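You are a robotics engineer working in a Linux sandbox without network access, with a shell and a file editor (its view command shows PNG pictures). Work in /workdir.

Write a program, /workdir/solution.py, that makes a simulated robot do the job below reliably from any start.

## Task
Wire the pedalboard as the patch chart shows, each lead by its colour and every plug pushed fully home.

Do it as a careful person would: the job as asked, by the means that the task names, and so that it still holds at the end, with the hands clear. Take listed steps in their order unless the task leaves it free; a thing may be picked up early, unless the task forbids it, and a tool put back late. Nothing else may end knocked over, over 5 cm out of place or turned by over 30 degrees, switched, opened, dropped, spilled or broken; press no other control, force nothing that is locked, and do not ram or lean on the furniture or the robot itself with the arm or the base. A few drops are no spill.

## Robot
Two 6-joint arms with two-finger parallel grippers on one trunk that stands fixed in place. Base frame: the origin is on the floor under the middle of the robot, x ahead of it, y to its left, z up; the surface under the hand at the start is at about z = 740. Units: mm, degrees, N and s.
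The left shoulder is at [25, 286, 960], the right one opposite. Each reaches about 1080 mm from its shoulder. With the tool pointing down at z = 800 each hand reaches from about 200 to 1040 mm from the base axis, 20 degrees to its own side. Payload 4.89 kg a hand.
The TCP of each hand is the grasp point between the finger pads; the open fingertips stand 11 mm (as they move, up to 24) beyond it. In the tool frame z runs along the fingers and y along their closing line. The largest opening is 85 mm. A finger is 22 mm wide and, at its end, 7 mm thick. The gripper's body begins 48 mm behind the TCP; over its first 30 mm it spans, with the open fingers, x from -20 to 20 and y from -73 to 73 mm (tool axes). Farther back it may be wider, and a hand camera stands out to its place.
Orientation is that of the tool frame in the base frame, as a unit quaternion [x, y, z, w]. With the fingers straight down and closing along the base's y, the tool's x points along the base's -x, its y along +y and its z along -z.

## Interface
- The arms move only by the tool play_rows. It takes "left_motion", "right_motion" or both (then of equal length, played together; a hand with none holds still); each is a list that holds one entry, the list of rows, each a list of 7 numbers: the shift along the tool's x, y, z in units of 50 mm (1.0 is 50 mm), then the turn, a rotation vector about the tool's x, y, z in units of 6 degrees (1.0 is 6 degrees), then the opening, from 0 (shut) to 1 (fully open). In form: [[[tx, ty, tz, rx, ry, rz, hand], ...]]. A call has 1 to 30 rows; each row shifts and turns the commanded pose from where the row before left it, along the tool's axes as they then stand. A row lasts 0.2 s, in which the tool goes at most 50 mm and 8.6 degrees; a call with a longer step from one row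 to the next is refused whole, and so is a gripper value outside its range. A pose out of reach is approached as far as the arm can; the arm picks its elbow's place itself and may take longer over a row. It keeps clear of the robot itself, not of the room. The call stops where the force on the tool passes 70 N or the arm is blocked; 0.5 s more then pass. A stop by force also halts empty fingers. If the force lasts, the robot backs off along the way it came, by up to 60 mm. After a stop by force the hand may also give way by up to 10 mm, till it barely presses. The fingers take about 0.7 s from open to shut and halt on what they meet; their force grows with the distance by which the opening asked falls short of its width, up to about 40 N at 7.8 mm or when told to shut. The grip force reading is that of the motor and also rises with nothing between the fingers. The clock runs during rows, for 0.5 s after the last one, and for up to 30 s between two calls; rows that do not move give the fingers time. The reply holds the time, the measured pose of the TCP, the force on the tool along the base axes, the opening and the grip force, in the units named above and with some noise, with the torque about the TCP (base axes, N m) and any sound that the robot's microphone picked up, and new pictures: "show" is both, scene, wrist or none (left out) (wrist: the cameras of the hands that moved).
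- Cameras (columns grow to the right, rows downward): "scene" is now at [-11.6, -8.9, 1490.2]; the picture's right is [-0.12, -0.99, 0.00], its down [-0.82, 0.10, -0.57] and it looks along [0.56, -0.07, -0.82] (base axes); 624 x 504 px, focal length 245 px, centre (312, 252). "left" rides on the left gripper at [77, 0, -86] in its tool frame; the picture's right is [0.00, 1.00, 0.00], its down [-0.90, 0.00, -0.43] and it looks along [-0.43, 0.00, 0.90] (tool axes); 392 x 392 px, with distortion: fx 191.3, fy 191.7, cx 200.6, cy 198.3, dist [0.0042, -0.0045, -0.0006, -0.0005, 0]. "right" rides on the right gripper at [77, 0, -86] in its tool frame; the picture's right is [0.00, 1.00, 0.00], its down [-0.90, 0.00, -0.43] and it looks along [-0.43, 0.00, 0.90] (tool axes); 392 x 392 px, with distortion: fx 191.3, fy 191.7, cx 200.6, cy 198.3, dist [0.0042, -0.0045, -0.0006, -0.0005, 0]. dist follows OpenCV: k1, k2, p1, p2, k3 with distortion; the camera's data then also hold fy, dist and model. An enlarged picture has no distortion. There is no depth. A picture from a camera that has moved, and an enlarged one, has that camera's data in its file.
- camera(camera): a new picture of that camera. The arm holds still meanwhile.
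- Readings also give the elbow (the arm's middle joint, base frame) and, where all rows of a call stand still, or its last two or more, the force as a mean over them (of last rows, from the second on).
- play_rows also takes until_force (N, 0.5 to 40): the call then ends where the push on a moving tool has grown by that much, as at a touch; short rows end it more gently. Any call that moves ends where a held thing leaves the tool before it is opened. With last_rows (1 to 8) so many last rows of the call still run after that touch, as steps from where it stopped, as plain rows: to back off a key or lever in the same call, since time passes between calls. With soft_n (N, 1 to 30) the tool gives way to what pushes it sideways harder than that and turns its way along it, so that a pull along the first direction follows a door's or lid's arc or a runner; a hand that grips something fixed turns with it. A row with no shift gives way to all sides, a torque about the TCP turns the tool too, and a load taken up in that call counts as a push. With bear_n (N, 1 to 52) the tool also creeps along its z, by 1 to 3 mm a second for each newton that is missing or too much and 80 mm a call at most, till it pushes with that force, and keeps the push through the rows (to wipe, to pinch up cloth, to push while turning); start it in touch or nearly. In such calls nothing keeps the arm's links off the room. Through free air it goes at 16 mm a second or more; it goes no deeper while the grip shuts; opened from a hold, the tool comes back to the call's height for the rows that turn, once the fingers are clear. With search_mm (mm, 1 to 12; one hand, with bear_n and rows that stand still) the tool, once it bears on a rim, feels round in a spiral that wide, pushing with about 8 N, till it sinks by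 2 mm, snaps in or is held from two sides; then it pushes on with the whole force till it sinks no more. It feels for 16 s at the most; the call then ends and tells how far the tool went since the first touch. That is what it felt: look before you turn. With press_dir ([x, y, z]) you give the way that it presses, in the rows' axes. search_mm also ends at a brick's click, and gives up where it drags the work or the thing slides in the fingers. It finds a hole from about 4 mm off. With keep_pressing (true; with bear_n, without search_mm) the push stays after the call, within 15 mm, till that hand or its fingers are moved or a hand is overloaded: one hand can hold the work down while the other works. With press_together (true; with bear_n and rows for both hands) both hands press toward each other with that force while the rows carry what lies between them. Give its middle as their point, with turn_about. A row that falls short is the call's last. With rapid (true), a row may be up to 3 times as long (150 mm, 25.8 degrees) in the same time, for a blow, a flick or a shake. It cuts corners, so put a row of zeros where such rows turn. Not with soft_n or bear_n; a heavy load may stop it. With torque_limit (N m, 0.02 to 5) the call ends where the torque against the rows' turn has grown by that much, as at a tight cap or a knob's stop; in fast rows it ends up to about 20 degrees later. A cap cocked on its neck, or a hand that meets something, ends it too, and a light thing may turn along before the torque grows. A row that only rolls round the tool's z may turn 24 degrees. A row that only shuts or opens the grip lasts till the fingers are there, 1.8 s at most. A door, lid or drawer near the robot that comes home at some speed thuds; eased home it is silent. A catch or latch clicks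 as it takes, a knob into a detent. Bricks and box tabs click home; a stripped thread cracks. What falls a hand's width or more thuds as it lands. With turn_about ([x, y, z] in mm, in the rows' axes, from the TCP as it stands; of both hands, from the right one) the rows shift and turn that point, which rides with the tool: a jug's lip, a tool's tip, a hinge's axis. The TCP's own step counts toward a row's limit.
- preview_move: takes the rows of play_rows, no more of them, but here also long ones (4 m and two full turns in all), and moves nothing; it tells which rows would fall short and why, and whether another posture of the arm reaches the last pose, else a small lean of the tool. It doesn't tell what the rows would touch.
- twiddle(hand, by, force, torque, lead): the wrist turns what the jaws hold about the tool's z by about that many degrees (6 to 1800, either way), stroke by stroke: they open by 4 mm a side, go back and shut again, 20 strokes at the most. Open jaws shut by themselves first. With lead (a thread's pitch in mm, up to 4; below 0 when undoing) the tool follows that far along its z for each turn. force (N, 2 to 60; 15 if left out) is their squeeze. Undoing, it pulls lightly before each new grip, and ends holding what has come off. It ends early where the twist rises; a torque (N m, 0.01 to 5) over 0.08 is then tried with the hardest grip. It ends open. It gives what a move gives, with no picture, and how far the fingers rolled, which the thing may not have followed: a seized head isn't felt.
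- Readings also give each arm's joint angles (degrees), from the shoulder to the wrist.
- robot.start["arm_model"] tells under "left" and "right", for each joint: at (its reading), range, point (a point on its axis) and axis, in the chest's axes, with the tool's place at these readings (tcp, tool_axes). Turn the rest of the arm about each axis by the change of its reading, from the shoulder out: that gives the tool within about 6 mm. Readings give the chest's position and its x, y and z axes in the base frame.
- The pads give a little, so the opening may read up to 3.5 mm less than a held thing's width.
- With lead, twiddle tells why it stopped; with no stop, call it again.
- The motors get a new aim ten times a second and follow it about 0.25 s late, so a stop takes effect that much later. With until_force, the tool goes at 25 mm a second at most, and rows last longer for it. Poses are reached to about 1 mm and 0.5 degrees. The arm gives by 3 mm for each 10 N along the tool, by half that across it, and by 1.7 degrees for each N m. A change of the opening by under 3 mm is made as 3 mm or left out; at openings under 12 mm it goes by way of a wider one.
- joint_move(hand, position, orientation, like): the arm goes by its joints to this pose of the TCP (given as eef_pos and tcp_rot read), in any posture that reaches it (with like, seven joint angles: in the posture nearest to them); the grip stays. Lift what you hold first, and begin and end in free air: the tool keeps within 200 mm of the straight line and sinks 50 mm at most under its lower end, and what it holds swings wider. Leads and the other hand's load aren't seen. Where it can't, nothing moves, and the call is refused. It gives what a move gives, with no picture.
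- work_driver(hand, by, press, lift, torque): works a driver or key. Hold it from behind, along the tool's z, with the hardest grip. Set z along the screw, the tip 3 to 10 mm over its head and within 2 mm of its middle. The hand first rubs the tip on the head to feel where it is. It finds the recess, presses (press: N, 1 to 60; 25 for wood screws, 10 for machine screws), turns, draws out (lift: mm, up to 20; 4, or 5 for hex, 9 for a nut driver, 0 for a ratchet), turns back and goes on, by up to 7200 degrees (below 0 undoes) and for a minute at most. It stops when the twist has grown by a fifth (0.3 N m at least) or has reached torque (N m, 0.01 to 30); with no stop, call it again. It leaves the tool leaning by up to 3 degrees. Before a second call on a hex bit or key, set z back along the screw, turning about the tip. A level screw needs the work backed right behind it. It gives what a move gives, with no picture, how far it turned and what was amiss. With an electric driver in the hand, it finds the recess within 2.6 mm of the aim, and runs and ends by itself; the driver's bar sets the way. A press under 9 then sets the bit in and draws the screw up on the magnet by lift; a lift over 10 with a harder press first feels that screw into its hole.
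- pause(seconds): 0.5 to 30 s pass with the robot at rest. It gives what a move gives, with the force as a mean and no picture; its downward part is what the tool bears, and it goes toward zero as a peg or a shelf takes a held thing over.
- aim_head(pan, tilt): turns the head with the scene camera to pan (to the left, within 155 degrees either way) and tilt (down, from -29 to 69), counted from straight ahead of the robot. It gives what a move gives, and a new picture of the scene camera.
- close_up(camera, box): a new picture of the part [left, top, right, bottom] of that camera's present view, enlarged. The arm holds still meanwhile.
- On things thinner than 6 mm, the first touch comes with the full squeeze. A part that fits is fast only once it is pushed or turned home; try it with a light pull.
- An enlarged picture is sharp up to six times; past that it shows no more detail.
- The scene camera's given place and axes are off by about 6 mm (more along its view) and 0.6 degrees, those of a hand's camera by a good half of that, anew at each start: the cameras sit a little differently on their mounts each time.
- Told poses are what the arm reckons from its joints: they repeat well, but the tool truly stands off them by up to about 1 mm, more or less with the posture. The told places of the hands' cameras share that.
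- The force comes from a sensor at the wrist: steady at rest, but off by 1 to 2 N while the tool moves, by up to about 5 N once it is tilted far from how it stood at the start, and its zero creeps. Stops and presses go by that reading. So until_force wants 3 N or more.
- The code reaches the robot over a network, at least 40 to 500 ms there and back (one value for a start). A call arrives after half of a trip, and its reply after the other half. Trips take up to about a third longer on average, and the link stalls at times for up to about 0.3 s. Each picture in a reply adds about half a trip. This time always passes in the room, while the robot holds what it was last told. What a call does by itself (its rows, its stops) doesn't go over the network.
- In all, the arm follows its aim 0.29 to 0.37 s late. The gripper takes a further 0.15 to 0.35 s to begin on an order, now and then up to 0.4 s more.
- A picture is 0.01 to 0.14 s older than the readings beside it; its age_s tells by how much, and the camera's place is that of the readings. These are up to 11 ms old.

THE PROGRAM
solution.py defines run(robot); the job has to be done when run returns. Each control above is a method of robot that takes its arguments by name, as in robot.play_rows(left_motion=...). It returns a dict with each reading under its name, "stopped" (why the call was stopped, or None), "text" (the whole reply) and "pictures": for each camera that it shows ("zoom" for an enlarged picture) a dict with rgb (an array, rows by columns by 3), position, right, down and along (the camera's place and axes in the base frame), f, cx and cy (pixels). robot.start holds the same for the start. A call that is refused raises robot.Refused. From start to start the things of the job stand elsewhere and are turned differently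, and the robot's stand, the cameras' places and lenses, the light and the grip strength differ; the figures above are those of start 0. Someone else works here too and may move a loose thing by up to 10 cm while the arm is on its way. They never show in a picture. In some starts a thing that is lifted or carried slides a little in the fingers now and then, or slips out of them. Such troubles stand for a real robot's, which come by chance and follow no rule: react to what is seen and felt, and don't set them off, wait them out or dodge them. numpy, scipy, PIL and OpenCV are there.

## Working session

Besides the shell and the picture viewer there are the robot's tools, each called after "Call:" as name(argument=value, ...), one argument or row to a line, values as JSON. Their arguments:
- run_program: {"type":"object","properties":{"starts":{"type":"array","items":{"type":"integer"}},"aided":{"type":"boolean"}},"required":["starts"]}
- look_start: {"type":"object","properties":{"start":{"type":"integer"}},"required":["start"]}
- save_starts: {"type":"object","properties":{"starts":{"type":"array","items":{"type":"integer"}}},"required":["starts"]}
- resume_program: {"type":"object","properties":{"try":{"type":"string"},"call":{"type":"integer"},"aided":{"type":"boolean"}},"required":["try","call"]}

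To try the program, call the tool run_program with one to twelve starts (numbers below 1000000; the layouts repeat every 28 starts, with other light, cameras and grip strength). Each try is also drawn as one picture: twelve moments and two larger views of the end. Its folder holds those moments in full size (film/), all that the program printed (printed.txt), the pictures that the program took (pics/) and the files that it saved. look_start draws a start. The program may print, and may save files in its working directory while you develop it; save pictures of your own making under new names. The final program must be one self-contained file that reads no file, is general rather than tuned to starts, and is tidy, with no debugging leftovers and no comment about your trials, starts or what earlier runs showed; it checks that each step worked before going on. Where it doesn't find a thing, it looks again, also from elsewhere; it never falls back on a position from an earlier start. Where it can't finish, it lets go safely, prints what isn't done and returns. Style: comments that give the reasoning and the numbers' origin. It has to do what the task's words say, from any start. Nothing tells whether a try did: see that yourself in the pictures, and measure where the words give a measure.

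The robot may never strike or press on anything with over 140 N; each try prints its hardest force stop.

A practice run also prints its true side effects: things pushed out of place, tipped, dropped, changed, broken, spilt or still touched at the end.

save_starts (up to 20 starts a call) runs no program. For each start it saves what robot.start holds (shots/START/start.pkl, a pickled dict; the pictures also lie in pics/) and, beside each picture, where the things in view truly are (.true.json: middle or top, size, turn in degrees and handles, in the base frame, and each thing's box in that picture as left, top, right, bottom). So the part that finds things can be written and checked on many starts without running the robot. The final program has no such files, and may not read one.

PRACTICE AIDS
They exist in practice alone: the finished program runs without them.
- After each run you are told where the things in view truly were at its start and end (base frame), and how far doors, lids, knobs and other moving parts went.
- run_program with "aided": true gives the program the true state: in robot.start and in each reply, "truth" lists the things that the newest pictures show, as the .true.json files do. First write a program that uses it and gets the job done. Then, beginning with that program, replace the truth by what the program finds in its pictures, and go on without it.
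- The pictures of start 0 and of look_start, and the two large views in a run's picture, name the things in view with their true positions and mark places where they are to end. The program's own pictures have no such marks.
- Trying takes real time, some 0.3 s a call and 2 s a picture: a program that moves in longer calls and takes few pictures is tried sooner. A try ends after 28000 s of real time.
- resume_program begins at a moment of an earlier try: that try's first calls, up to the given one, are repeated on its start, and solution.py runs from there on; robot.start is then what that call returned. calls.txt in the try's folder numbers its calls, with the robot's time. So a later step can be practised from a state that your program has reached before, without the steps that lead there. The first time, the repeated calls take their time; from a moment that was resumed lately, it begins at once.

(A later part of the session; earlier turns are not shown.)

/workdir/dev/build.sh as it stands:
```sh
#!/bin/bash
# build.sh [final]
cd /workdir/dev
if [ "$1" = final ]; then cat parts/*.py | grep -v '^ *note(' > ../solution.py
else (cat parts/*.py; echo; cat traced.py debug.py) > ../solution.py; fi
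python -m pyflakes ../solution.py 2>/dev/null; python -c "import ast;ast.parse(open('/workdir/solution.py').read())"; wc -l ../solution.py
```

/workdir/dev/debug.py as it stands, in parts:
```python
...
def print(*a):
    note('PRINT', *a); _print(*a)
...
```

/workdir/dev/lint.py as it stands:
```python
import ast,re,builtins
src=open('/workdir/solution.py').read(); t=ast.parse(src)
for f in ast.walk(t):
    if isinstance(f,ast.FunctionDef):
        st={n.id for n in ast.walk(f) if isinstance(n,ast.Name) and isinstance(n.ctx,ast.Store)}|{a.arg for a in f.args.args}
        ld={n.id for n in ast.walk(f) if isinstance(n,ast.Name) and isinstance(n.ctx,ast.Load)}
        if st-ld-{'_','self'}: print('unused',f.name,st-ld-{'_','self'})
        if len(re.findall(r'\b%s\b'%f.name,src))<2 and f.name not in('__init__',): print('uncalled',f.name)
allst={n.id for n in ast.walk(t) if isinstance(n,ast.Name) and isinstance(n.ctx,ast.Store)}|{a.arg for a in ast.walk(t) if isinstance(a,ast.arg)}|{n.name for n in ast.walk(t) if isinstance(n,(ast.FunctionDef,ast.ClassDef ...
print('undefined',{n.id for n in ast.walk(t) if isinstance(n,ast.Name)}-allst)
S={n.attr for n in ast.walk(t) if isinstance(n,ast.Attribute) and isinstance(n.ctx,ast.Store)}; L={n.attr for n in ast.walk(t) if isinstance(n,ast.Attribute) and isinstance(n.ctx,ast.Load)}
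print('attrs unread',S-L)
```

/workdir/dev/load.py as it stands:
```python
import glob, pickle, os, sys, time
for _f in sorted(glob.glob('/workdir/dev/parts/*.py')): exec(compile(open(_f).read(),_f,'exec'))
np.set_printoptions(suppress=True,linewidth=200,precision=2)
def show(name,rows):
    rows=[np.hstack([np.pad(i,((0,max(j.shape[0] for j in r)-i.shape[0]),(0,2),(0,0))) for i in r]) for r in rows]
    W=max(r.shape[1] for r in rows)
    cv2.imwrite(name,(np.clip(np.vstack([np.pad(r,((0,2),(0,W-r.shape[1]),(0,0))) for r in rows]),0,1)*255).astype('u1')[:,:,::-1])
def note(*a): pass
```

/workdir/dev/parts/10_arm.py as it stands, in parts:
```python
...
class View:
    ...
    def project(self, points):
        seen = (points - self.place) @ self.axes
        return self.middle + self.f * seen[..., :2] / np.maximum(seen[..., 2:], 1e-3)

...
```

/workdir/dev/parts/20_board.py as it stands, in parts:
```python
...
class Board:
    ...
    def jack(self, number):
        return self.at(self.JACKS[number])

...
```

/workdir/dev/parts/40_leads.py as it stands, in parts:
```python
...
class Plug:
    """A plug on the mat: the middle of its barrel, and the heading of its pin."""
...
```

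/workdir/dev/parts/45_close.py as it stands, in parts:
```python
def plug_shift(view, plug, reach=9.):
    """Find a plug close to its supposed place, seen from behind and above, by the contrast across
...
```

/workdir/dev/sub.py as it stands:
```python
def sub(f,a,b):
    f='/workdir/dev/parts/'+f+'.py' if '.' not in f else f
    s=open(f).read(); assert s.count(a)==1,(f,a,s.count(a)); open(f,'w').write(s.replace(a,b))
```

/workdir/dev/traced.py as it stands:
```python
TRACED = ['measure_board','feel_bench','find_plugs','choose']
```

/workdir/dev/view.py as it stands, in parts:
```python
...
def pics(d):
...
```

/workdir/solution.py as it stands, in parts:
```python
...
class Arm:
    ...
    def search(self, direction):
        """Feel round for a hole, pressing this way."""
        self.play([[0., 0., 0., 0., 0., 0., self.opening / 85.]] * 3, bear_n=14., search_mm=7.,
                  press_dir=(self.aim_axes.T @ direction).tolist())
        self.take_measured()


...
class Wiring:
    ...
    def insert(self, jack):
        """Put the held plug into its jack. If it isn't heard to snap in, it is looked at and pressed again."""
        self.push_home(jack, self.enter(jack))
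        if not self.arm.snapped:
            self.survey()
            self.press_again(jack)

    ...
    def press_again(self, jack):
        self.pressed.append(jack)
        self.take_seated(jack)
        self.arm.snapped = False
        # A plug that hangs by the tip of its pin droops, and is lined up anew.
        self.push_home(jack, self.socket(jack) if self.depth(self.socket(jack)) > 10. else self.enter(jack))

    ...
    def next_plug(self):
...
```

Call:
run_program(
  starts=[370,382,364,367,373,376,379,385,388,391,366,372],
  aided=true,
)

```text
start 370: the program ran to its end; ended at 1088 s after 355 calls; force stops 0; side effects: none; picture: runs/036_start370/film.png
truly, at the start (base frame, mm): red patch lead middle [544.0, -99.0, 744.0]; red patch plug middle [606.0, -1.0, 747.0], turned -46.0 degrees; red patch plug middle [647.0, -24.0, 747.0], turned -44.0 degrees; yellow patch lead middle [689.0, -217.0, 744.0]; yellow patch plug middle [769.0, -124.0, 747.0], turned -50.0 degrees; yellow patch plug middle [797.0, -165.0, 747.0], turned -52.0 degrees; blue patch lead middle [512.0, -48.0, 744.0]; blue patch plug middle [558.0, 71.0, 747.0], turned -32.0 degrees; blue patch plug middle [589.0, 36.0, 747.0], turned -29.0 degrees; white patch lead middle [788.0, -306.0, 743.0]; white patch plug middle [840.0, -196.0, 747.0], turned -36.0 degrees; white patch plug middle [878.0, -224.0, 747.0], turned -36.0 degrees; orange patch lead middle [645.0, -191.0, 744.0]; orange patch plug middle [676.0, -74.0, 747.0], turned -26.0 degrees; orange patch plug middle [720.0, -96.0, 747.0], turned -27.0 degrees; pedalboard middle [814.0, 51.0, 780.0], turned -43.0 degrees
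truly, at the end (base frame, mm): red patch lead middle [700.0, -69.0, 770.0]; red patch plug middle [685.0, 81.0, 784.0], turned -43.0 degrees; red patch plug middle [823.0, -50.0, 784.0], turned -43.0 degrees; yellow patch lead middle [788.0, -173.0, 759.0]; yellow patch plug middle [850.0, -76.0, 784.0], turned -44.0 degrees; yellow patch plug middle [892.0, -115.0, 784.0], turned -44.0 degrees; blue patch lead middle [759.0, -114.0, 775.0]; blue patch plug middle [919.0, -141.0, 784.0], turned -44.0 degrees; blue patch plug middle [754.0, 16.0, 784.0], turned -44.0 degrees; white patch lead middle [636.0, -8.0, 779.0]; white patch plug middle [781.0, -10.0, 784.0], turned -44.0 degrees; white patch plug middle [616.0, 147.0, 784.0], turned -43.0 degrees; orange patch lead middle [630.0, -6.0, 772.0]; orange patch plug middle [643.0, 120.0, 784.0], turned -43.0 degrees; orange patch plug middle [713.0, 55.0, 784.0], turned -43.0 degrees; pedalboard middle [819.0, 57.0, 780.0], turned -44.0 degrees
Setback: the fingers stand 0.0 mm apart, so they have no plug.
Setback: the fingers stand 0.0 mm apart, so they have no plug.
Setback: the fingers stand 0.0 mm apart, so they have no plug.
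Setback: the fingers stand 0.0 mm apart, so they have no plug.
All leads are plugged as the chart shows, and seen fully home.

start 382: the program ran to its end; ended at 1148 s after 396 calls; force stops 0; side effects: none; picture: runs/036_start382/film.png
truly, at the start (base frame, mm): red patch lead middle [571.0, 27.0, 743.0]; red patch plug middle [635.0, 131.0, 747.0], turned -43.0 degrees; red patch plug middle [670.0, 99.0, 747.0], turned -43.0 degrees; yellow patch lead middle [716.0, -86.0, 744.0]; yellow patch plug middle [806.0, -4.0, 747.0], turned -60.0 degrees; yellow patch plug middle [830.0, -47.0, 747.0], turned -61.0 degrees; blue patch lead middle [480.0, 133.0, 743.0]; blue patch plug middle [565.0, 219.0, 747.0], turned -56.0 degrees; blue patch plug middle [592.0, 180.0, 747.0], turned -56.0 degrees; white patch lead middle [897.0, -234.0, 743.0]; white patch plug middle [923.0, -115.0, 747.0], turned -24.0 degrees; white patch plug middle [966.0, -134.0, 747.0], turned -24.0 degrees; orange patch lead middle [653.0, -76.0, 744.0]; orange patch plug middle [701.0, 37.0, 747.0], turned -34.0 degrees; orange patch plug middle [740.0, 6.0, 747.0], turned -33.0 degrees; patch chart middle [996.0, 289.0, 963.0], turned -45.0 degrees
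truly, at the end (base frame, mm): red patch lead middle [715.0, 56.0, 764.0]; red patch plug middle [727.0, 190.0, 784.0], turned -45.0 degrees; red patch plug middle [861.0, 55.0, 784.0], turned -45.0 degrees; yellow patch lead middle [811.0, -17.0, 787.0]; yellow patch plug middle [887.0, 28.0, 784.0], turned -45.0 degrees; yellow patch plug middle [928.0, -12.0, 784.0], turned -45.0 degrees; blue patch lead middle [804.0, -20.0, 774.0]; blue patch plug middle [955.0, -39.0, 784.0], turned -46.0 degrees; blue patch plug middle [794.0, 122.0, 784.0], turned -45.0 degrees; white patch lead middle [678.0, 112.0, 782.0]; white patch plug middle [821.0, 96.0, 784.0], turned -45.0 degrees; white patch plug middle [660.0, 257.0, 784.0], turned -45.0 degrees; orange patch lead middle [695.0, 95.0, 768.0]; orange patch plug middle [687.0, 230.0, 784.0], turned -45.0 degrees; orange patch plug middle [754.0, 163.0, 784.0], turned -45.0 degrees; pedalboard middle [860.0, 162.0, 780.0], turned -45.0 degrees
Setback: the fingers stand 0.0 mm apart, so they have no plug.
Setback: stopped beside the plug.
Setback: stopped beside the plug.
Setback: stopped with the plug in hand.
Setback: stopped with the plug in hand.
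Setback: the fingers stand 0.0 mm apart, so they have no plug.
Setback: the fingers stand 0.0 mm apart, so they have no plug.
All leads are plugged as the chart shows, and seen fully home.

start 364: the program ran to its end; ended at 813 s after 303 calls; force stops 0; side effects: none; picture: runs/036_start364/film.png
truly, at the start (base frame, mm): red patch lead middle [476.0, -45.0, 745.0]; red patch plug middle [574.0, 25.0, 747.0], turned -61.0 degrees; red patch plug middle [594.0, -15.0, 747.0], turned -66.0 degrees; yellow patch lead middle [712.0, -229.0, 745.0]; yellow patch plug middle [718.0, -108.0, 747.0], turned -12.0 degrees; yellow patch plug middle [764.0, -120.0, 747.0], turned -16.0 degrees; blue patch lead middle [475.0, -1.0, 743.0]; blue patch plug middle [508.0, 116.0, 747.0], turned -27.0 degrees; blue patch plug middle [551.0, 94.0, 747.0], turned -27.0 degrees; white patch lead middle [756.0, -285.0, 744.0]; white patch plug middle [830.0, -191.0, 747.0], turned -51.0 degrees; white patch plug middle [864.0, -226.0, 747.0], turned -50.0 degrees; orange patch lead middle [589.0, -105.0, 743.0]; orange patch plug middle [669.0, -14.0, 747.0], turned -53.0 degrees; orange patch plug middle [698.0, -53.0, 747.0], turned -53.0 degrees; power valve middle [899.0, -388.0, 790.0], turned -60.0 degrees
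truly, at the end (base frame, mm): red patch lead middle [644.0, -28.0, 762.0]; red patch plug middle [655.0, 114.0, 784.0], turned -46.0 degrees; red patch plug middle [786.0, -23.0, 784.0], turned -46.0 degrees; yellow patch lead middle [735.0, -75.0, 786.0]; yellow patch plug middle [813.0, -50.0, 784.0], turned -47.0 degrees; yellow patch plug middle [852.0, -91.0, 784.0], turned -47.0 degrees; blue patch lead middle [746.0, -87.0, 779.0]; blue patch plug middle [879.0, -119.0, 784.0], turned -47.0 degrees; blue patch plug middle [721.0, 46.0, 784.0], turned -46.0 degrees; white patch lead middle [639.0, 31.0, 780.0]; white patch plug middle [747.0, 18.0, 784.0], turned -46.0 degrees; white patch plug middle [589.0, 182.0, 784.0], turned -45.0 degrees; orange patch lead middle [566.0, 40.0, 763.0]; orange patch plug middle [615.0, 155.0, 784.0], turned -46.0 degrees; orange patch plug middle [681.0, 87.0, 784.0], turned -46.0 degrees; pedalboard middle [788.0, 84.0, 780.0], turned -46.0 degrees
Setback: the fingers stand 0.0 mm apart, so they have no plug.
Setback: stopped before the jack.
All leads are plugged as the chart shows, and seen fully home.

start 367: the program ran to its end; ended at 980 s after 365 calls; force stops 0; side effects: none; picture: runs/036_start367/film.png
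truly, at the start (base frame, mm): red patch lead middle [538.0, -102.0, 743.0]; red patch plug middle [631.0, -23.0, 747.0], turned -61.0 degrees; red patch plug middle [654.0, -65.0, 747.0], turned -61.0 degrees; yellow patch lead middle [758.0, -263.0, 743.0]; yellow patch plug middle [791.0, -146.0, 747.0], turned -27.0 degrees; yellow patch plug middle [834.0, -168.0, 747.0], turned -27.0 degrees; blue patch lead middle [519.0, -17.0, 743.0]; blue patch plug middle [600.0, 74.0, 747.0], turned -53.0 degrees; blue patch plug middle [629.0, 35.0, 747.0], turned -53.0 degrees; white patch lead middle [807.0, -381.0, 743.0]; white patch plug middle [829.0, -261.0, 747.0], turned -22.0 degrees; white patch plug middle [873.0, -279.0, 747.0], turned -22.0 degrees; orange patch lead middle [621.0, -170.0, 743.0]; orange patch plug middle [702.0, -79.0, 747.0], turned -53.0 degrees; orange patch plug middle [731.0, -118.0, 747.0], turned -53.0 degrees; pedalboard middle [858.0, -8.0, 780.0], turned -45.0 degrees
truly, at the end (base frame, mm): red patch lead middle [717.0, -117.0, 763.0]; red patch plug middle [728.0, 25.0, 784.0], turned -45.0 degrees; red patch plug middle [861.0, -111.0, 784.0], turned -46.0 degrees; yellow patch lead middle [806.0, -184.0, 784.0]; yellow patch plug middle [888.0, -138.0, 784.0], turned -46.0 degrees; yellow patch plug middle [927.0, -178.0, 784.0], turned -46.0 degrees; blue patch lead middle [801.0, -184.0, 787.0]; blue patch plug middle [954.0, -205.0, 784.0], turned -46.0 degrees; blue patch plug middle [795.0, -43.0, 784.0], turned -45.0 degrees; white patch lead middle [693.0, -67.0, 783.0]; white patch plug middle [821.0, -70.0, 784.0], turned -45.0 degrees; white patch plug middle [661.0, 92.0, 784.0], turned -45.0 degrees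; orange patch lead middle [641.0, -51.0, 762.0]; orange patch plug middle [688.0, 65.0, 784.0], turned -45.0 degrees; orange patch plug middle [754.0, -2.0, 784.0], turned -45.0 degrees; pedalboard middle [861.0, -4.0, 780.0], turned -45.0 degrees
Setback: the fingers stand 0.0 mm apart, so they have no plug.
Setback: stopped beside the plug.
Setback: the fingers stand 0.0 mm apart, so they have no plug.
Setback: stopped before the jack.
Setback: stopped before the jack.
All leads are plugged as the chart shows, and seen fully home.

start 373: the program ran to its end; ended at 1322 s after 465 calls; force stops 0; side effects: none; picture: runs/036_start373/film.png
truly, at the start (base frame, mm): red patch lead middle [509.0, -100.0, 743.0]; red patch plug middle [555.0, 12.0, 747.0], turned -33.0 degrees; red patch plug middle [595.0, -14.0, 747.0], turned -33.0 degrees; yellow patch lead middle [634.0, -220.0, 744.0]; yellow patch plug middle [709.0, -123.0, 747.0], turned -46.0 degrees; yellow patch plug middle [739.0, -160.0, 747.0], turned -52.0 degrees; blue patch lead middle [406.0, -29.0, 743.0]; blue patch plug middle [481.0, 65.0, 747.0], turned -50.0 degrees; blue patch plug middle [512.0, 29.0, 747.0], turned -50.0 degrees; white patch lead middle [664.0, -301.0, 743.0]; white patch plug middle [752.0, -217.0, 747.0], turned -57.0 degrees; white patch plug middle [778.0, -257.0, 747.0], turned -57.0 degrees; orange patch lead middle [597.0, -188.0, 744.0]; orange patch plug middle [630.0, -74.0, 747.0], turned -26.0 degrees; orange patch plug middle [656.0, -84.0, 747.0], turned -22.0 degrees; pedalboard middle [734.0, 55.0, 780.0], turned -43.0 degrees
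truly, at the end (base frame, mm): red patch lead middle [601.0, -48.0, 764.0]; red patch plug middle [608.0, 86.0, 784.0], turned -43.0 degrees; red patch plug middle [748.0, -43.0, 784.0], turned -43.0 degrees; yellow patch lead middle [698.0, -102.0, 765.0]; yellow patch plug middle [776.0, -69.0, 784.0], turned -42.0 degrees; yellow patch plug middle [817.0, -108.0, 784.0], turned -43.0 degrees; blue patch lead middle [701.0, -121.0, 775.0]; blue patch plug middle [845.0, -134.0, 784.0], turned -43.0 degrees; blue patch plug middle [678.0, 21.0, 784.0], turned -42.0 degrees; white patch lead middle [561.0, 6.0, 784.0]; white patch plug middle [706.0, -5.0, 784.0], turned -43.0 degrees; white patch plug middle [539.0, 150.0, 784.0], turned -43.0 degrees; orange patch lead middle [594.0, -7.0, 769.0]; orange patch plug middle [567.0, 124.0, 784.0], turned -42.0 degrees; orange patch plug middle [636.0, 60.0, 784.0], turned -43.0 degrees; pedalboard middle [743.0, 63.0, 780.0], turned -43.0 degrees
Setback: the fingers stand 0.0 mm apart, so they have no plug.
Setback: stopped with the plug in hand.
Setback: stopped beside the plug.
Setback: stopped beside the plug.
Setback: stopped beside the plug.
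Setback: the fingers stand 0.0 mm apart, so they have no plug.
Setback: the fingers stand 0.0 mm apart, so they have no plug.
Setback: stopped before the jack.
Setback: the fingers stand 0.0 mm apart, so they have no plug.
All leads are plugged as the chart shows, and seen fully home.

start 376: the program ran to its end; ended at 1100 s after 382 calls; force stops 0; side effects: none; picture: runs/036_start376/film.png
truly, at the start (base frame, mm): red patch lead middle [550.0, 10.0, 743.0]; red patch plug middle [635.0, 96.0, 747.0], turned -56.0 degrees; red patch plug middle [662.0, 56.0, 747.0], turned -56.0 degrees; yellow patch lead middle [719.0, -190.0, 745.0]; yellow patch plug middle [741.0, -71.0, 747.0], turned -21.0 degrees; yellow patch plug middle [783.0, -87.0, 747.0], turned -25.0 degrees; blue patch lead middle [532.0, 158.0, 743.0]; blue patch plug middle [577.0, 271.0, 747.0], turned -33.0 degrees; blue patch plug middle [617.0, 244.0, 747.0], turned -33.0 degrees; white patch lead middle [763.0, -204.0, 748.0]; white patch plug middle [876.0, -165.0, 747.0], turned 113.0 degrees; white patch plug middle [875.0, -224.0, 748.0], turned 73.0 degrees; orange patch lead middle [617.0, -73.0, 743.0]; orange patch plug middle [688.0, 25.0, 747.0], turned -47.0 degrees; orange patch plug middle [721.0, -10.0, 747.0], turned -47.0 degrees; power valve middle [935.0, -352.0, 790.0], turned -60.0 degrees
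truly, at the end (base frame, mm): red patch lead middle [702.0, -22.0, 764.0]; red patch plug middle [718.0, 120.0, 784.0], turned -47.0 degrees; red patch plug middle [846.0, -20.0, 784.0], turned -48.0 degrees; yellow patch lead middle [792.0, -126.0, 776.0]; yellow patch plug middle [871.0, -49.0, 784.0], turned -48.0 degrees; yellow patch plug middle [909.0, -91.0, 784.0], turned -48.0 degrees; blue patch lead middle [840.0, -83.0, 794.0]; blue patch plug middle [782.0, 50.0, 784.0], turned -47.0 degrees; blue patch plug middle [935.0, -119.0, 784.0], turned 132.0 degrees; white patch lead middle [677.0, 70.0, 779.0]; white patch plug middle [807.0, 22.0, 784.0], turned 132.0 degrees; white patch plug middle [654.0, 190.0, 784.0], turned 132.0 degrees; orange patch lead middle [631.0, 45.0, 762.0]; orange patch plug middle [680.0, 162.0, 784.0], turned -48.0 degrees; orange patch plug middle [744.0, 92.0, 784.0], turned -48.0 degrees; pedalboard middle [850.0, 86.0, 780.0], turned -48.0 degrees
Setback: stopped before the jack.
Setback: the fingers stand 0.0 mm apart, so they have no plug.
Setback: the fingers stand 0.0 mm apart, so they have no plug.
Setback: the fingers stand 0.0 mm apart, so they have no plug.
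Setback: stopped with the plug in hand.
Setback: stopped beside the plug.
All leads are plugged as the chart shows, and seen fully home.

start 379: the program ran to its end; ended at 1032 s after 395 calls; force stops 0; side effects: none; picture: runs/036_start379/film.png
truly, at the start (base frame, mm): red patch lead middle [579.0, -105.0, 743.0]; red patch plug middle [608.0, 13.0, 747.0], turned -25.0 degrees; red patch plug middle [651.0, -8.0, 747.0], turned -25.0 degrees; yellow patch lead middle [704.0, -194.0, 743.0]; yellow patch plug middle [779.0, -97.0, 747.0], turned -49.0 degrees; yellow patch plug middle [810.0, -134.0, 747.0], turned -49.0 degrees; blue patch lead middle [447.0, -8.0, 743.0]; blue patch plug middle [528.0, 83.0, 747.0], turned -53.0 degrees; blue patch plug middle [557.0, 44.0, 747.0], turned -53.0 degrees; white patch lead middle [963.0, -273.0, 743.0]; white patch plug middle [995.0, -156.0, 747.0], turned -26.0 degrees; white patch plug middle [1038.0, -177.0, 747.0], turned -26.0 degrees; orange patch lead middle [648.0, -138.0, 743.0]; orange patch plug middle [709.0, -33.0, 747.0], turned -42.0 degrees; orange patch plug middle [745.0, -65.0, 747.0], turned -42.0 degrees; pedalboard middle [809.0, 61.0, 780.0], turned -46.0 degrees
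truly, at the end (base frame, mm): red patch lead middle [666.0, -50.0, 764.0]; red patch plug middle [677.0, 92.0, 784.0], turned -46.0 degrees; red patch plug middle [809.0, -44.0, 784.0], turned -46.0 degrees; yellow patch lead middle [772.0, -173.0, 763.0]; yellow patch plug middle [836.0, -72.0, 784.0], turned -46.0 degrees; yellow patch plug middle [876.0, -113.0, 784.0], turned -46.0 degrees; blue patch lead middle [761.0, -114.0, 780.0]; blue patch plug middle [902.0, -140.0, 784.0], turned -46.0 degrees; blue patch plug middle [743.0, 24.0, 784.0], turned -46.0 degrees; white patch lead middle [626.0, 13.0, 784.0]; white patch plug middle [770.0, -3.0, 784.0], turned -46.0 degrees; white patch plug middle [611.0, 160.0, 784.0], turned -45.0 degrees; orange patch lead middle [589.0, 18.0, 763.0]; orange patch plug middle [638.0, 133.0, 784.0], turned -46.0 degrees; orange patch plug middle [704.0, 65.0, 784.0], turned -46.0 degrees; pedalboard middle [810.0, 62.0, 780.0], turned -46.0 degrees
Setback: the fingers stand 0.0 mm apart, so they have no plug.
Setback: the fingers stand 0.0 mm apart, so they have no plug.
Setback: the fingers stand 0.0 mm apart, so they have no plug.
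Setback: the fingers stand 0.0 mm apart, so they have no plug.
All leads are plugged as the chart shows, and seen fully home.

start 385: the program ran to its end; ended at 912 s after 318 calls; force stops 0; side effects: none; picture: runs/036_start385/film.png
truly, at the start (base frame, mm): red patch lead middle [517.0, -137.0, 744.0]; red patch plug middle [568.0, -25.0, 747.0], turned -37.0 degrees; red patch plug middle [605.0, -55.0, 747.0], turned -36.0 degrees; yellow patch lead middle [682.0, -293.0, 745.0]; yellow patch plug middle [703.0, -174.0, 747.0], turned -23.0 degrees; yellow patch plug middle [747.0, -191.0, 747.0], turned -22.0 degrees; blue patch lead middle [429.0, -43.0, 743.0]; blue patch plug middle [497.0, 57.0, 747.0], turned -46.0 degrees; blue patch plug middle [531.0, 23.0, 747.0], turned -46.0 degrees; white patch lead middle [711.0, -301.0, 746.0]; white patch plug middle [803.0, -222.0, 747.0], turned -59.0 degrees; white patch plug middle [824.0, -262.0, 747.0], turned -62.0 degrees; orange patch lead middle [564.0, -175.0, 745.0]; orange patch plug middle [641.0, -84.0, 747.0], turned -48.0 degrees; orange patch plug middle [672.0, -116.0, 747.0], turned -53.0 degrees; pedalboard middle [789.0, 0.0, 780.0], turned -44.0 degrees
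truly, at the end (base frame, mm): red patch lead middle [661.0, -98.0, 769.0]; red patch plug middle [657.0, 29.0, 784.0], turned 136.0 degrees; red patch plug middle [792.0, -104.0, 784.0], turned 135.0 degrees; yellow patch lead middle [737.0, -176.0, 780.0]; yellow patch plug middle [819.0, -131.0, 784.0], turned -45.0 degrees; yellow patch plug middle [860.0, -171.0, 784.0], turned -45.0 degrees; blue patch lead middle [732.0, -179.0, 781.0]; blue patch plug middle [887.0, -198.0, 784.0], turned -45.0 degrees; blue patch plug middle [725.0, -38.0, 784.0], turned -44.0 degrees; white patch lead middle [620.0, -62.0, 778.0]; white patch plug middle [752.0, -64.0, 784.0], turned -44.0 degrees; white patch plug middle [590.0, 96.0, 784.0], turned -44.0 degrees; orange patch lead middle [595.0, -60.0, 762.0]; orange patch plug middle [617.0, 69.0, 784.0], turned -44.0 degrees; orange patch plug middle [684.0, 2.0, 784.0], turned -44.0 degrees; pedalboard middle [791.0, 3.0, 780.0], turned -45.0 degrees
Setback: the fingers stand 0.0 mm apart, so they have no plug.
Setback: the fingers stand 0.0 mm apart, so they have no plug.
Setback: stopped before the jack.
All leads are plugged as the chart shows, and seen fully home.

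start 388: the program ran to its end; ended at 925 s after 318 calls; force stops 0; side effects: none; picture: runs/036_start388/film.png
truly, at the start (base frame, mm): red patch lead middle [497.0, -42.0, 743.0]; red patch plug middle [570.0, 56.0, 747.0], turned -48.0 degrees; red patch plug middle [602.0, 20.0, 747.0], turned -48.0 degrees; yellow patch lead middle [622.0, -190.0, 743.0]; yellow patch plug middle [703.0, -100.0, 747.0], turned -54.0 degrees; yellow patch plug middle [732.0, -139.0, 747.0], turned -54.0 degrees; blue patch lead middle [409.0, 80.0, 743.0]; blue patch plug middle [510.0, 148.0, 747.0], turned -68.0 degrees; blue patch plug middle [528.0, 103.0, 747.0], turned -68.0 degrees; white patch lead middle [758.0, -264.0, 743.0]; white patch plug middle [836.0, -171.0, 747.0], turned -51.0 degrees; white patch plug middle [866.0, -209.0, 747.0], turned -51.0 degrees; orange patch lead middle [597.0, -101.0, 743.0]; orange patch plug middle [674.0, -7.0, 747.0], turned -51.0 degrees; orange patch plug middle [704.0, -44.0, 747.0], turned -51.0 degrees; patch chart middle [925.0, 218.0, 963.0], turned -45.0 degrees
truly, at the end (base frame, mm): red patch lead middle [624.0, -23.0, 761.0]; red patch plug middle [635.0, 119.0, 784.0], turned -46.0 degrees; red patch plug middle [766.0, -18.0, 784.0], turned -46.0 degrees; yellow patch lead middle [729.0, -146.0, 763.0]; yellow patch plug middle [793.0, -45.0, 784.0], turned -46.0 degrees; yellow patch plug middle [833.0, -86.0, 784.0], turned -46.0 degrees; blue patch lead middle [718.0, -91.0, 777.0]; blue patch plug middle [859.0, -113.0, 784.0], turned -47.0 degrees; blue patch plug middle [701.0, 51.0, 784.0], turned -46.0 degrees; white patch lead middle [585.0, 43.0, 781.0]; white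 patch plug middle [727.0, 23.0, 784.0], turned -46.0 degrees; white patch plug middle [570.0, 188.0, 784.0], turned -46.0 degrees; orange patch lead middle [541.0, 50.0, 763.0]; orange patch plug middle [595.0, 160.0, 784.0], turned -46.0 degrees; orange patch plug middle [661.0, 92.0, 784.0], turned -46.0 degrees; pedalboard middle [769.0, 89.0, 780.0], turned -46.0 degrees
Setback: stopped before the jack.
Setback: the fingers stand 0.0 mm apart, so they have no plug.
All leads are plugged as the chart shows, and seen fully home.

start 391: the program ran to its end; ended at 879 s after 311 calls; force stops 0; side effects: none; picture: runs/036_start391/film.png
truly, at the start (base frame, mm): red patch lead middle [558.0, -46.0, 743.0]; red patch plug middle [603.0, 67.0, 747.0], turned -33.0 degrees; red patch plug middle [643.0, 41.0, 747.0], turned -33.0 degrees; yellow patch lead middle [714.0, -161.0, 743.0]; yellow patch plug middle [756.0, -48.0, 747.0], turned -32.0 degrees; yellow patch plug middle [797.0, -73.0, 747.0], turned -32.0 degrees; blue patch lead middle [450.0, 72.0, 743.0]; blue patch plug middle [537.0, 156.0, 747.0], turned -57.0 degrees; blue patch plug middle [563.0, 116.0, 747.0], turned -57.0 degrees; white patch lead middle [800.0, -255.0, 743.0]; white patch plug middle [860.0, -150.0, 747.0], turned -41.0 degrees; white patch plug middle [896.0, -181.0, 747.0], turned -41.0 degrees; orange patch lead middle [647.0, -101.0, 743.0]; orange patch plug middle [687.0, 13.0, 747.0], turned -31.0 degrees; orange patch plug middle [728.0, -12.0, 747.0], turned -31.0 degrees; pedalboard middle [813.0, 110.0, 780.0], turned -45.0 degrees
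truly, at the end (base frame, mm): red patch lead middle [672.0, -5.0, 761.0]; red patch plug middle [679.0, 137.0, 784.0], turned -44.0 degrees; red patch plug middle [814.0, 4.0, 784.0], turned -45.0 degrees; yellow patch lead middle [779.0, -125.0, 763.0]; yellow patch plug middle [842.0, -23.0, 784.0], turned -45.0 degrees; yellow patch plug middle [882.0, -63.0, 784.0], turned -45.0 degrees; blue patch lead middle [767.0, -72.0, 777.0]; blue patch plug middle [909.0, -90.0, 784.0], turned -45.0 degrees; blue patch plug middle [747.0, 70.0, 784.0], turned -44.0 degrees; white patch lead middle [630.0, 58.0, 781.0]; white patch plug middle [774.0, 44.0, 784.0], turned -45.0 degrees; white patch plug middle [612.0, 204.0, 784.0], turned -45.0 degrees; orange patch lead middle [591.0, 62.0, 763.0]; orange patch plug middle [639.0, 177.0, 784.0], turned -45.0 degrees; orange patch plug middle [706.0, 110.0, 784.0], turned -45.0 degrees; pedalboard middle [813.0, 110.0, 780.0], turned -45.0 degrees
Setback: the fingers stand 0.0 mm apart, so they have no plug.
Setback: the fingers stand 0.0 mm apart, so they have no plug.
Setback: the fingers stand 0.0 mm apart, so they have no plug.
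Setback: the fingers stand 0.0 mm apart, so they have no plug.
All leads are plugged as the chart shows, and seen fully home.

start 366: the program ran to its end; ended at 970 s after 328 calls; force stops 0; side effects: none; picture: runs/036_start366/film.png
truly, at the start (base frame, mm): red patch lead middle [580.0, -97.0, 743.0]; red patch plug middle [639.0, 9.0, 747.0], turned -40.0 degrees; red patch plug middle [676.0, -22.0, 747.0], turned -40.0 degrees; yellow patch lead middle [737.0, -188.0, 743.0]; yellow patch plug middle [786.0, -77.0, 747.0], turned -36.0 degrees; blue patch lead middle [527.0, 37.0, 743.0]; blue patch plug middle [613.0, 123.0, 747.0], turned -56.0 degrees; blue patch plug middle [640.0, 83.0, 747.0], turned -56.0 degrees; white patch lead middle [725.0, -231.0, 745.0]; white patch plug middle [833.0, -175.0, 747.0], turned -74.0 degrees; white patch plug middle [846.0, -223.0, 747.0], turned -73.0 degrees; orange patch lead middle [675.0, -103.0, 743.0]; orange patch plug middle [742.0, -2.0, 747.0], turned -45.0 degrees; orange patch plug middle [776.0, -36.0, 747.0], turned -45.0 degrees; pedalboard middle [869.0, 53.0, 780.0], turned -45.0 degrees
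truly, at the end (base frame, mm): red patch lead middle [727.0, -62.0, 762.0]; red patch plug middle [735.0, 81.0, 784.0], turned -45.0 degrees; red patch plug middle [869.0, -53.0, 784.0], turned -45.0 degrees; yellow patch lead middle [816.0, -116.0, 783.0]; yellow patch plug middle [896.0, -80.0, 784.0], turned -45.0 degrees; yellow patch plug middle [937.0, -120.0, 784.0], turned -46.0 degrees; blue patch lead middle [812.0, -126.0, 782.0]; blue patch plug middle [964.0, -147.0, 784.0], turned -45.0 degrees; blue patch plug middle [802.0, 14.0, 784.0], turned -45.0 degrees; white patch lead middle [704.0, 6.0, 781.0]; white patch plug middle [829.0, -13.0, 784.0], turned 135.0 degrees; white patch plug middle [668.0, 148.0, 784.0], turned 135.0 degrees; orange patch lead middle [655.0, -1.0, 763.0]; orange patch plug middle [695.0, 121.0, 784.0], turned -45.0 degrees; orange patch plug middle [762.0, 54.0, 784.0], turned -45.0 degrees; pedalboard middle [869.0, 53.0, 780.0], turned -45.0 degrees
Setback: stopped before the jack.
Setback: the fingers stand 0.0 mm apart, so they have no plug.
Setback: stopped before the jack.
Setback: the fingers stand 0.0 mm apart, so they have no plug.
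All leads are plugged as the chart shows, and seen fully home.

start 372: the program ran to its end; ended at 934 s after 325 calls; force stops 0; side effects: none; picture: runs/036_start372/film.png
truly, at the start (base frame, mm): red patch lead middle [633.0, 77.0, 743.0]; red patch plug middle [701.0, 177.0, 747.0], turned -46.0 degrees; red patch plug middle [735.0, 143.0, 747.0], turned -46.0 degrees; yellow patch lead middle [729.0, -83.0, 743.0]; yellow patch plug middle [812.0, 6.0, 747.0], turned -54.0 degrees; yellow patch plug middle [840.0, -33.0, 747.0], turned -54.0 degrees; blue patch lead middle [510.0, 136.0, 743.0]; blue patch plug middle [591.0, 227.0, 747.0], turned -53.0 degrees; blue patch plug middle [620.0, 188.0, 747.0], turned -53.0 degrees; white patch lead middle [851.0, -185.0, 743.0]; white patch plug middle [899.0, -74.0, 747.0], turned -35.0 degrees; white patch plug middle [938.0, -101.0, 747.0], turned -35.0 degrees; orange patch lead middle [684.0, -21.0, 743.0]; orange patch plug middle [748.0, 82.0, 747.0], turned -43.0 degrees; orange patch plug middle [783.0, 49.0, 747.0], turned -43.0 degrees; pedalboard middle [864.0, 213.0, 780.0], turned -46.0 degrees
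truly, at the end (base frame, mm): red patch lead middle [721.0, 101.0, 763.0]; red patch plug middle [732.0, 244.0, 784.0], turned -46.0 degrees; red patch plug middle [864.0, 107.0, 784.0], turned -46.0 degrees; yellow patch lead middle [824.0, -18.0, 763.0]; yellow patch plug middle [891.0, 80.0, 784.0], turned -46.0 degrees; yellow patch plug middle [930.0, 39.0, 784.0], turned -46.0 degrees; blue patch lead middle [800.0, 41.0, 777.0]; blue patch plug middle [957.0, 12.0, 784.0], turned -46.0 degrees; blue patch plug middle [798.0, 176.0, 784.0], turned -46.0 degrees; white patch lead middle [682.0, 158.0, 777.0]; white patch plug middle [824.0, 148.0, 784.0], turned -46.0 degrees; white patch plug middle [666.0, 312.0, 784.0], turned -46.0 degrees; orange patch lead middle [683.0, 152.0, 779.0]; orange patch plug middle [693.0, 285.0, 784.0], turned -45.0 degrees; orange patch plug middle [759.0, 216.0, 784.0], turned -46.0 degrees; pedalboard middle [865.0, 214.0, 780.0], turned -46.0 degrees
Setback: the fingers stand 0.0 mm apart, so they have no plug.
Setback: the fingers stand 0.0 mm apart, so they have no plug.
Setback: stopped before the jack.
Setback: the fingers stand 0.0 mm apart, so they have no plug.
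All leads are plugged as the chart shows, and seen fully home.
```

```bash
cd /workdir/dev && rm -rf old/parts_v6 && cp -r parts old/parts_v6 && grep -c 'lay anew' runs/036_*/log.txt | tr '\n' ' '; ./build.sh final && python lint.py; grep -n 'def find_plugs' -A14 ../solution.py; grep -n 'def take(' -A30 ../solution.py; grep -n 'def insert' -A62 ../solution.py; grep -n 'def lay_anew' -A90 ../solution.py
```

```text
runs/036_start364/log.txt:0 runs/036_start366/log.txt:0 runs/036_start367/log.txt:0 runs/036_start370/log.txt:0 runs/036_start372/log.txt:0 runs/036_start373/log.txt:0 runs/036_start376/log.txt:0 runs/036_start379/log.txt:0 runs/036_start382/log.txt:1 runs/036_start385/log.txt:0 runs/036_start388/log.txt:0 runs/036_start391/log.txt:0 1610 ../solution.py
undefined set()
attrs unread set()
1118:    def find_plugs(self):
1119-        """Where a plug is hidden or doubtful, look from elsewhere."""
1120-        plugs = self.loose_plugs(self.top)
1121-        for viewpoint in self.VIEWPOINTS[1:]:
1122-            if sum(plug.clear for plug in plugs) < len(self.wanted) - len(self.plugged):
1123-                plugs = self.best_of(plugs + self.loose_plugs(self.look_down(viewpoint)))
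1124-        if len(plugs) < len(self.wanted) - len(self.plugged):
1125-            # One that slipped from the fingers may hang in its jack; the last check sees to that.
1126-            self.plugged.update(self.plugs_in_row())
1127-        return self.best_of(plugs)
1128-
1129-    def tries(self, plug, within=np.inf):
1130-        """How often this lead was tried in vain, or a plug of it that lay within so far of this one."""
1131-        return sum(other.colour == plug.colour and np.linalg.norm(other.middle - plug.middle) < within for other in self.tried)
1132-
1227:    def take(self, grasp):
1228-        """Bring the fingers down and shut them."""
1229-        arm, heading = self.arm, grasp.thing.heading
1230-        back = -tool_axes(heading, grasp.lean)[:, 2]
1231-
1232-        def pose(shift, over):
1233-            return tool_pose(grasp.tips + shift + over * back / back[2], heading, grasp.lean)
1234-
1235-        if grasp.entry is None:
1236-            self.travel(*pose(grasp.aside, 85.), opening=grasp.opening)
1237-            free = arm.force
1238-            self.feel(pose(grasp.aside, 18.), guard=5., what='over the plug')
1239-        else:
1240-            self.travel(*pose(grasp.entry, 85.), opening=0.)
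1241-            free = arm.force
1242-            self.feel(pose(grasp.entry, 17.), pose(grasp.aside, 17.), guard=8., what='between the cables')
1243-            arm.grip(grasp.opening)
1244-        # A finger that only grazes a neighbour gets past it at a second, firmer go.
1245-        if not arm.go(pose(grasp.aside, 0.), speed=10., guard=5.):
1246-            self.feel(pose(grasp.aside, 0.), speed=10., guard=9., what='beside the plug')
1247-        # A finger that bears on a cable would jam on it as it shuts. The arm gives 0.3 mm a newton.
1248-        bearing = (arm.force - free)[2]
1249-        if np.linalg.norm(grasp.aside) > 1. or bearing > 3.:
1250-            arm.go(pose(0., 1. + 0.3 * bearing if bearing > 3. else 0.), speed=15.)
1251-        arm.grip(0.)
1252-
1253-    def check_grip(self):
1254-        """Fingers that have a plug stand a barrel's width apart, less the 0.3 mm that the pads give."""
1255-        if abs(self.arm.gap - 13.7) > 1.6:
1256-            raise Setback(f'the fingers stand {self.arm.gap} mm apart, so they have no plug')
1257-
1411:    def insert(self, jack):
1412-        """Put the held plug into its jack. If it isn't heard to snap in, it is looked at and pressed again."""
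1413-        self.push_home(jack, self.enter(jack))
1414-        if not self.arm.snapped:
1415-            self.survey()
1416-            self.press_again(jack)
1417-
1418-    def plug_in(self, plug, jack):
1419-        tries = self.tries(plug, 12.)
1420-        clutter = self.look_closely(plug, jack)
1421-        plug = clutter.plug
1422-        lean = self.lean_for(plug, jack)
1423-        grasp = None if lean is None else Grasp(clutter, plug, lean)
1424-        # A finger may part two plugs that lie close; if not, the plug is moved to a better place.
1425-        if grasp is None or grasp.room < (0. if tries else -2.) or tries % 3 == 2:
1426-            self.drag_out(plug)
1427-            return
1428-        self.take(grasp)
1429-        self.begin_hold(plug)
1430-        view, shift = self.see_hold()
1431-        if shift is not None:
1432-            self.hold.correct(*shift[:2])
1433-        # The fingers may have pushed an arching cable over the pin; high over it, it shows well ahead.
1434-        self.carry(jack, clutter.pin_covered or self.pin_crossed(view, 70.))
1435-        self.insert(jack)
1436-
1437-    def take_seated(self, jack):
1438-        """Take a plug that should stand in its jack, well behind its shoulder."""
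1439-        plug = self.seated(jack, 12.)
1440-        lean = next((lean for lean in np.arange(5., 31., 5.) if self.arm.reaches(
1441-            *tool_pose(tips_on(plug, lean) + 20. * self.board.inward + 50. * UP, plug.heading, lean))), 30.)
1442-        self.travel(*tool_pose(tips_on(plug, lean) + 70. * UP, plug.heading, lean), opening=24.)
1443-        view = self.eye.look(plug.middle, 3.)
1444-        shift = plug_shift(view, plug, 18.)
1445-        if shift is None and self.hole_of(jack, view) is not None:
1446-            self.plugged.remove(jack)
1447-            raise Setback('a plug has come out of its jack')
1448-        ahead, left, _ = (10., 0., 0.) if shift is None else shift
1449-        plug.middle = plug.at(ahead, left)
1450-        self.feel(tool_pose(tips_on(plug, lean) - 3. * self.board.inward, plug.heading, lean), guard=5., what='over the jack')
1451-        self.arm.grip(0.)
1452-        # Whether the fingers have the plug or find none, the jack counts as open till a push has worked.
1453-        if self.arm.gap < 15.3:
1454-            self.plugged.remove(jack)
1455-        self.begin_hold(plug)
1456-
1457-    def press_again(self, jack):
1458-        self.pressed.append(jack)
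1459-        self.take_seated(jack)
1460-        self.arm.snapped = False
1461-        # A plug that hangs by the tip of its pin droops, and is lined up anew.
1462-        self.push_home(jack, self.socket(jack) if self.depth(self.socket(jack)) > 10. else self.enter(jack))
1463-
1464-    def plugs_in_row(self):
1465-        """{jack: how far its plug stands out}, for the jacks in which a plug of the right colour is seen."""
1466-        self.travel(*self.eye.pose_at(self.board.at(0., -130., 280.), self.board.heading, 0.), opening=85.)
1467-        outs = {}
1468-        for box, right in enumerate(Board.BOXES):
1469-            view = self.eye.look(self.board.at(right, -25.), 4.)
1470-            for jack in (2 * box, 2 * box + 1):
1471-                shift = plug_shift(view, self.seated(jack, 10.), 16.)
1472-                if shift is not None:
1473-                    outs[jack] = 10. - shift[0]
1522:    def lay_anew(self, jack):
1523-        """The other plug of this jack's lead lies hidden or caught under other leads. The lead is
1524-        unplugged and lifted till that plug dangles; on the way back it is laid on top, to one side."""
1525-        self.take_seated(jack)
1526-        self.feel(self.hold.pose_for(self.seated(jack, self.HOME + 12.)), speed=15., guard=24., what='in drawing a plug')
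1527-        # The lead hangs 430 mm down, and 60 mm behind the held plug.
1528-        right = Board.JACKS[jack] - 230. * np.sign(Board.JACKS[jack])
1529-        high = Plug(self.hold.colour, self.board.at(right, -160., 450.), self.board.heading)
1530-        self.arm.go(*self.way_out(0.), self.arm.within_reach(*self.hold.pose_for(high)), guard=11.)
1531-        self.feel(self.pose_over(jack), guard=11., what='with the lead in hand')
1532-        self.insert(jack)
1533-
1534-    def let_go(self):
1535-        """Lay a held plug down on a free spot, and lift the hand clear."""
1536-        arm = self.arm
1537-        if self.hold is not None and arm.gap > 1.:
1538-            # Straight back first, out of the jack and away from the row.
1539-            arm.shift(-np.clip(self.board.local(self.hold.plug.middle)[1] + 80., 0., 70.) * self.board.inward, guard=25.)
1540-            spot = self.free_spot(self.hold.plug)
1541-            spot.middle += 70. * UP
1542-            arm.go(self.hold.pose_for(spot), guard=7.)
1543-            self.lower()
1544-        if arm.opening == 0. and arm.gap > 0.5:
1545-            arm.grip(max(arm.gap + 10., 12.))
1546-        self.hold = None
1547-        self.rise()
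1548-
1549-    # ---- the whole
1550-
1551-    def next_plug(self):
1552-        plugs = self.find_plugs()
1553-        for jack in sorted(self.plugged):
1554-            seated = self.seated(jack)
1555-            seen = any(plug.colour == seated.colour for plug in plugs)
1556-            if self.open_jacks(seated.colour) and (not seen or self.tries(seated) % 5 == 4):
1557-                self.tried.append(seated)
1558-                self.lay_anew(jack)
1559-                return
1560-        if not plugs:
1561-            raise Setback('no loose plug is to be seen')
1562-        plug, jack = self.choose(plugs)
1563-        try:
1564-            self.plug_in(plug, jack)
1565-        finally:
1566-            if jack not in self.plugged:
1567-                self.tried.append(plug)
1568-
1569-    def step(self):
1570-        """Do the next thing that the job needs; True when there is none."""
1571-        self.survey()
1572-        if not self.wanted:
1573-            self.feel_bench()
1574-            self.read_patch()
1575-        elif len(self.plugged) < len(self.wanted):
1576-            self.next_plug()
1577-        else:
1578-            faults = self.standing_out()
1579-            if not faults:
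1580-                return True
1581-            jack = min(faults, key=self.pressed.count)
1582-            if self.pressed.count(jack) >= 3:
1583-                raise Stuck(f'a {self.wanted[jack]} plug is not seen fully home, though it was pressed again')
1584-            self.press_again(jack)
1585-        return False
1586-
1587-    def work(self):
1588-        # The left hand isn't needed, and leaves the head's view of the bench.
1589-        Arm(self.robot, 'left').go((np.array([330., 430., 1080.]), 0., 0.))
1590-        for _ in range(self.STEPS):
1591-            try:
1592-                if not self.names:
1593-                    self.measure_board()
1594-                if self.step():
1595-                    return
1596-            except Setback as setback:
1597-                print(f'Setback: {setback}.')
1598-                self.let_go()
1599-        raise Stuck('too many setbacks')
1600-
1601-
1602-def run(robot):
1603-    wiring = Wiring(robot)
1604-    try:
1605-        wiring.work()
1606-        print('All leads are plugged as the chart shows, and seen fully home.')
1607-    except (Stuck, robot.Refused) as reason:
1608-        wiring.let_go()
1609-        missing = [colour for jack, colour in wiring.wanted.items() if jack not in wiring.plugged]
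1610-        print(f'Not done: {reason}. Plugs left out: {(", ".join(missing) or "none") if wiring.wanted else "all"}.')
```

```bash
cd /workdir/dev && cat > t_empty.py <<'E'
exec(open("view.py").read().split("if __name__")[0])
import glob, collections
W={2:'red',6:'red',7:'yellow',8:'yellow',9:'blue',4:'blue',5:'white',0:'white',1:'orange',3:'orange'}
n=collections.Counter(); bad=[]
for d in sorted(glob.glob('/workdir/runs/030_*')+glob.glob('/workdir/runs/036_*'))[int(sys.argv[1])::6]:
    gain=None
    for i,w,v,b,bench,plugged,e in pics(d):
        if w[1:3]==['look_down','survey'] or 'plugs_in_row' in w:
            for j in W:
                if j in plugged: continue
                p=Plug(W[j],np.r_[b.jack(j)[:2],bench+44]-23*b.inward,b.heading)
                px=v.project(p.middle)
                if px.min()<20 or px.max()>370: continue
                s=plug_shift(v,p,16.); n[j]+=1
                if s is not None: bad.append((d[-12:],i,j,s.round(1).tolist()))
print(sum(n.values()),bad)
E
for k in 0 1 2 3 4 5; do timeout 550 python t_empty.py $k & done; wait
```

```text
312 []
310 []
316 []
360 []
327 []
368 []
```

```bash
cd /workdir/dev && python - <<'E'
import glob,re,numpy as np
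V=[]
for f in glob.glob('runs/0[23]*/log.txt')+glob.glob('runs/01[6-9]*/log.txt'):
    for l in open(f):
        m=re.search(r' check \S+ \((.*)\)',l)
        if m: V.append([float(x) for x in m[1].split()])
V=np.array(V); print(V.shape, np.sort(V.ravel())[:8], np.sort(V.ravel())[-12:])
E
python - <<'E'
import sys; sys.path.insert(0,'/workdir/dev')
from sub import sub
sub('60_job', "if outs.get(jack, np.inf) - line > 1.2]", "if abs(outs.get(jack, np.inf) - line) > 1.2]")
sub('60_job', '''    def next_plug(self):
        plugs''', '''    def next_plug(self):
        """Plug in one more plug; a half-plugged lead whose other plug isn't seen, or has failed four times, is laid anew."""
        plugs''')
sub('60_job', '''    def press_again(self, jack):
''', '''    def press_again(self, jack):
        """Push home a plug that stands out of its jack."""
''')
E
awk 'length > 125' ../solution.py | wc -l; ./build.sh final && python lint.py; awk 'length > 125 {print FILENAME": "FNR": "length}' ../solution.py; grep -n -i 'note(\|debug\|start [0-9]\|trial\b\|truth\|open(' ../solution.py | head -20
```

```text
(82, 10) [-1.3 -0.9 -0.5 -0.5 -0.4 -0.4 -0.4 -0.3] [ 0.9  0.9  0.9  0.9  1.1  1.1  1.3  1.3  1.3  1.4  2.8 98.8]
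4
1612 ../solution.py
undefined set()
attrs unread set()
../solution.py: 303: 128
../solution.py: 1131: 127
../solution.py: 1450: 126
../solution.py: 1482: 128
387:        trial = Board(point - offset * along(heading - 90.), heading)
388:        if abs(board.local(trial.middle)[0]) > 46. or abs(board.local(trial.middle)[1]) > 60.:
390:        misses = np.linalg.norm(trial.at(Board.JACKS[:, None])[:, None] - points, axis=2)
392:        cost = np.minimum(misses.min(axis=1), 8.).sum() + 0.02 * np.linalg.norm(trial.middle - board.middle)
395:            best = trial, {k: pixels[row.argmin()] for k, row in enumerate(misses) if row.min() < 6.}
410:        trial, seat = unpack(x)
415:                jack = trial.jack(number)
```

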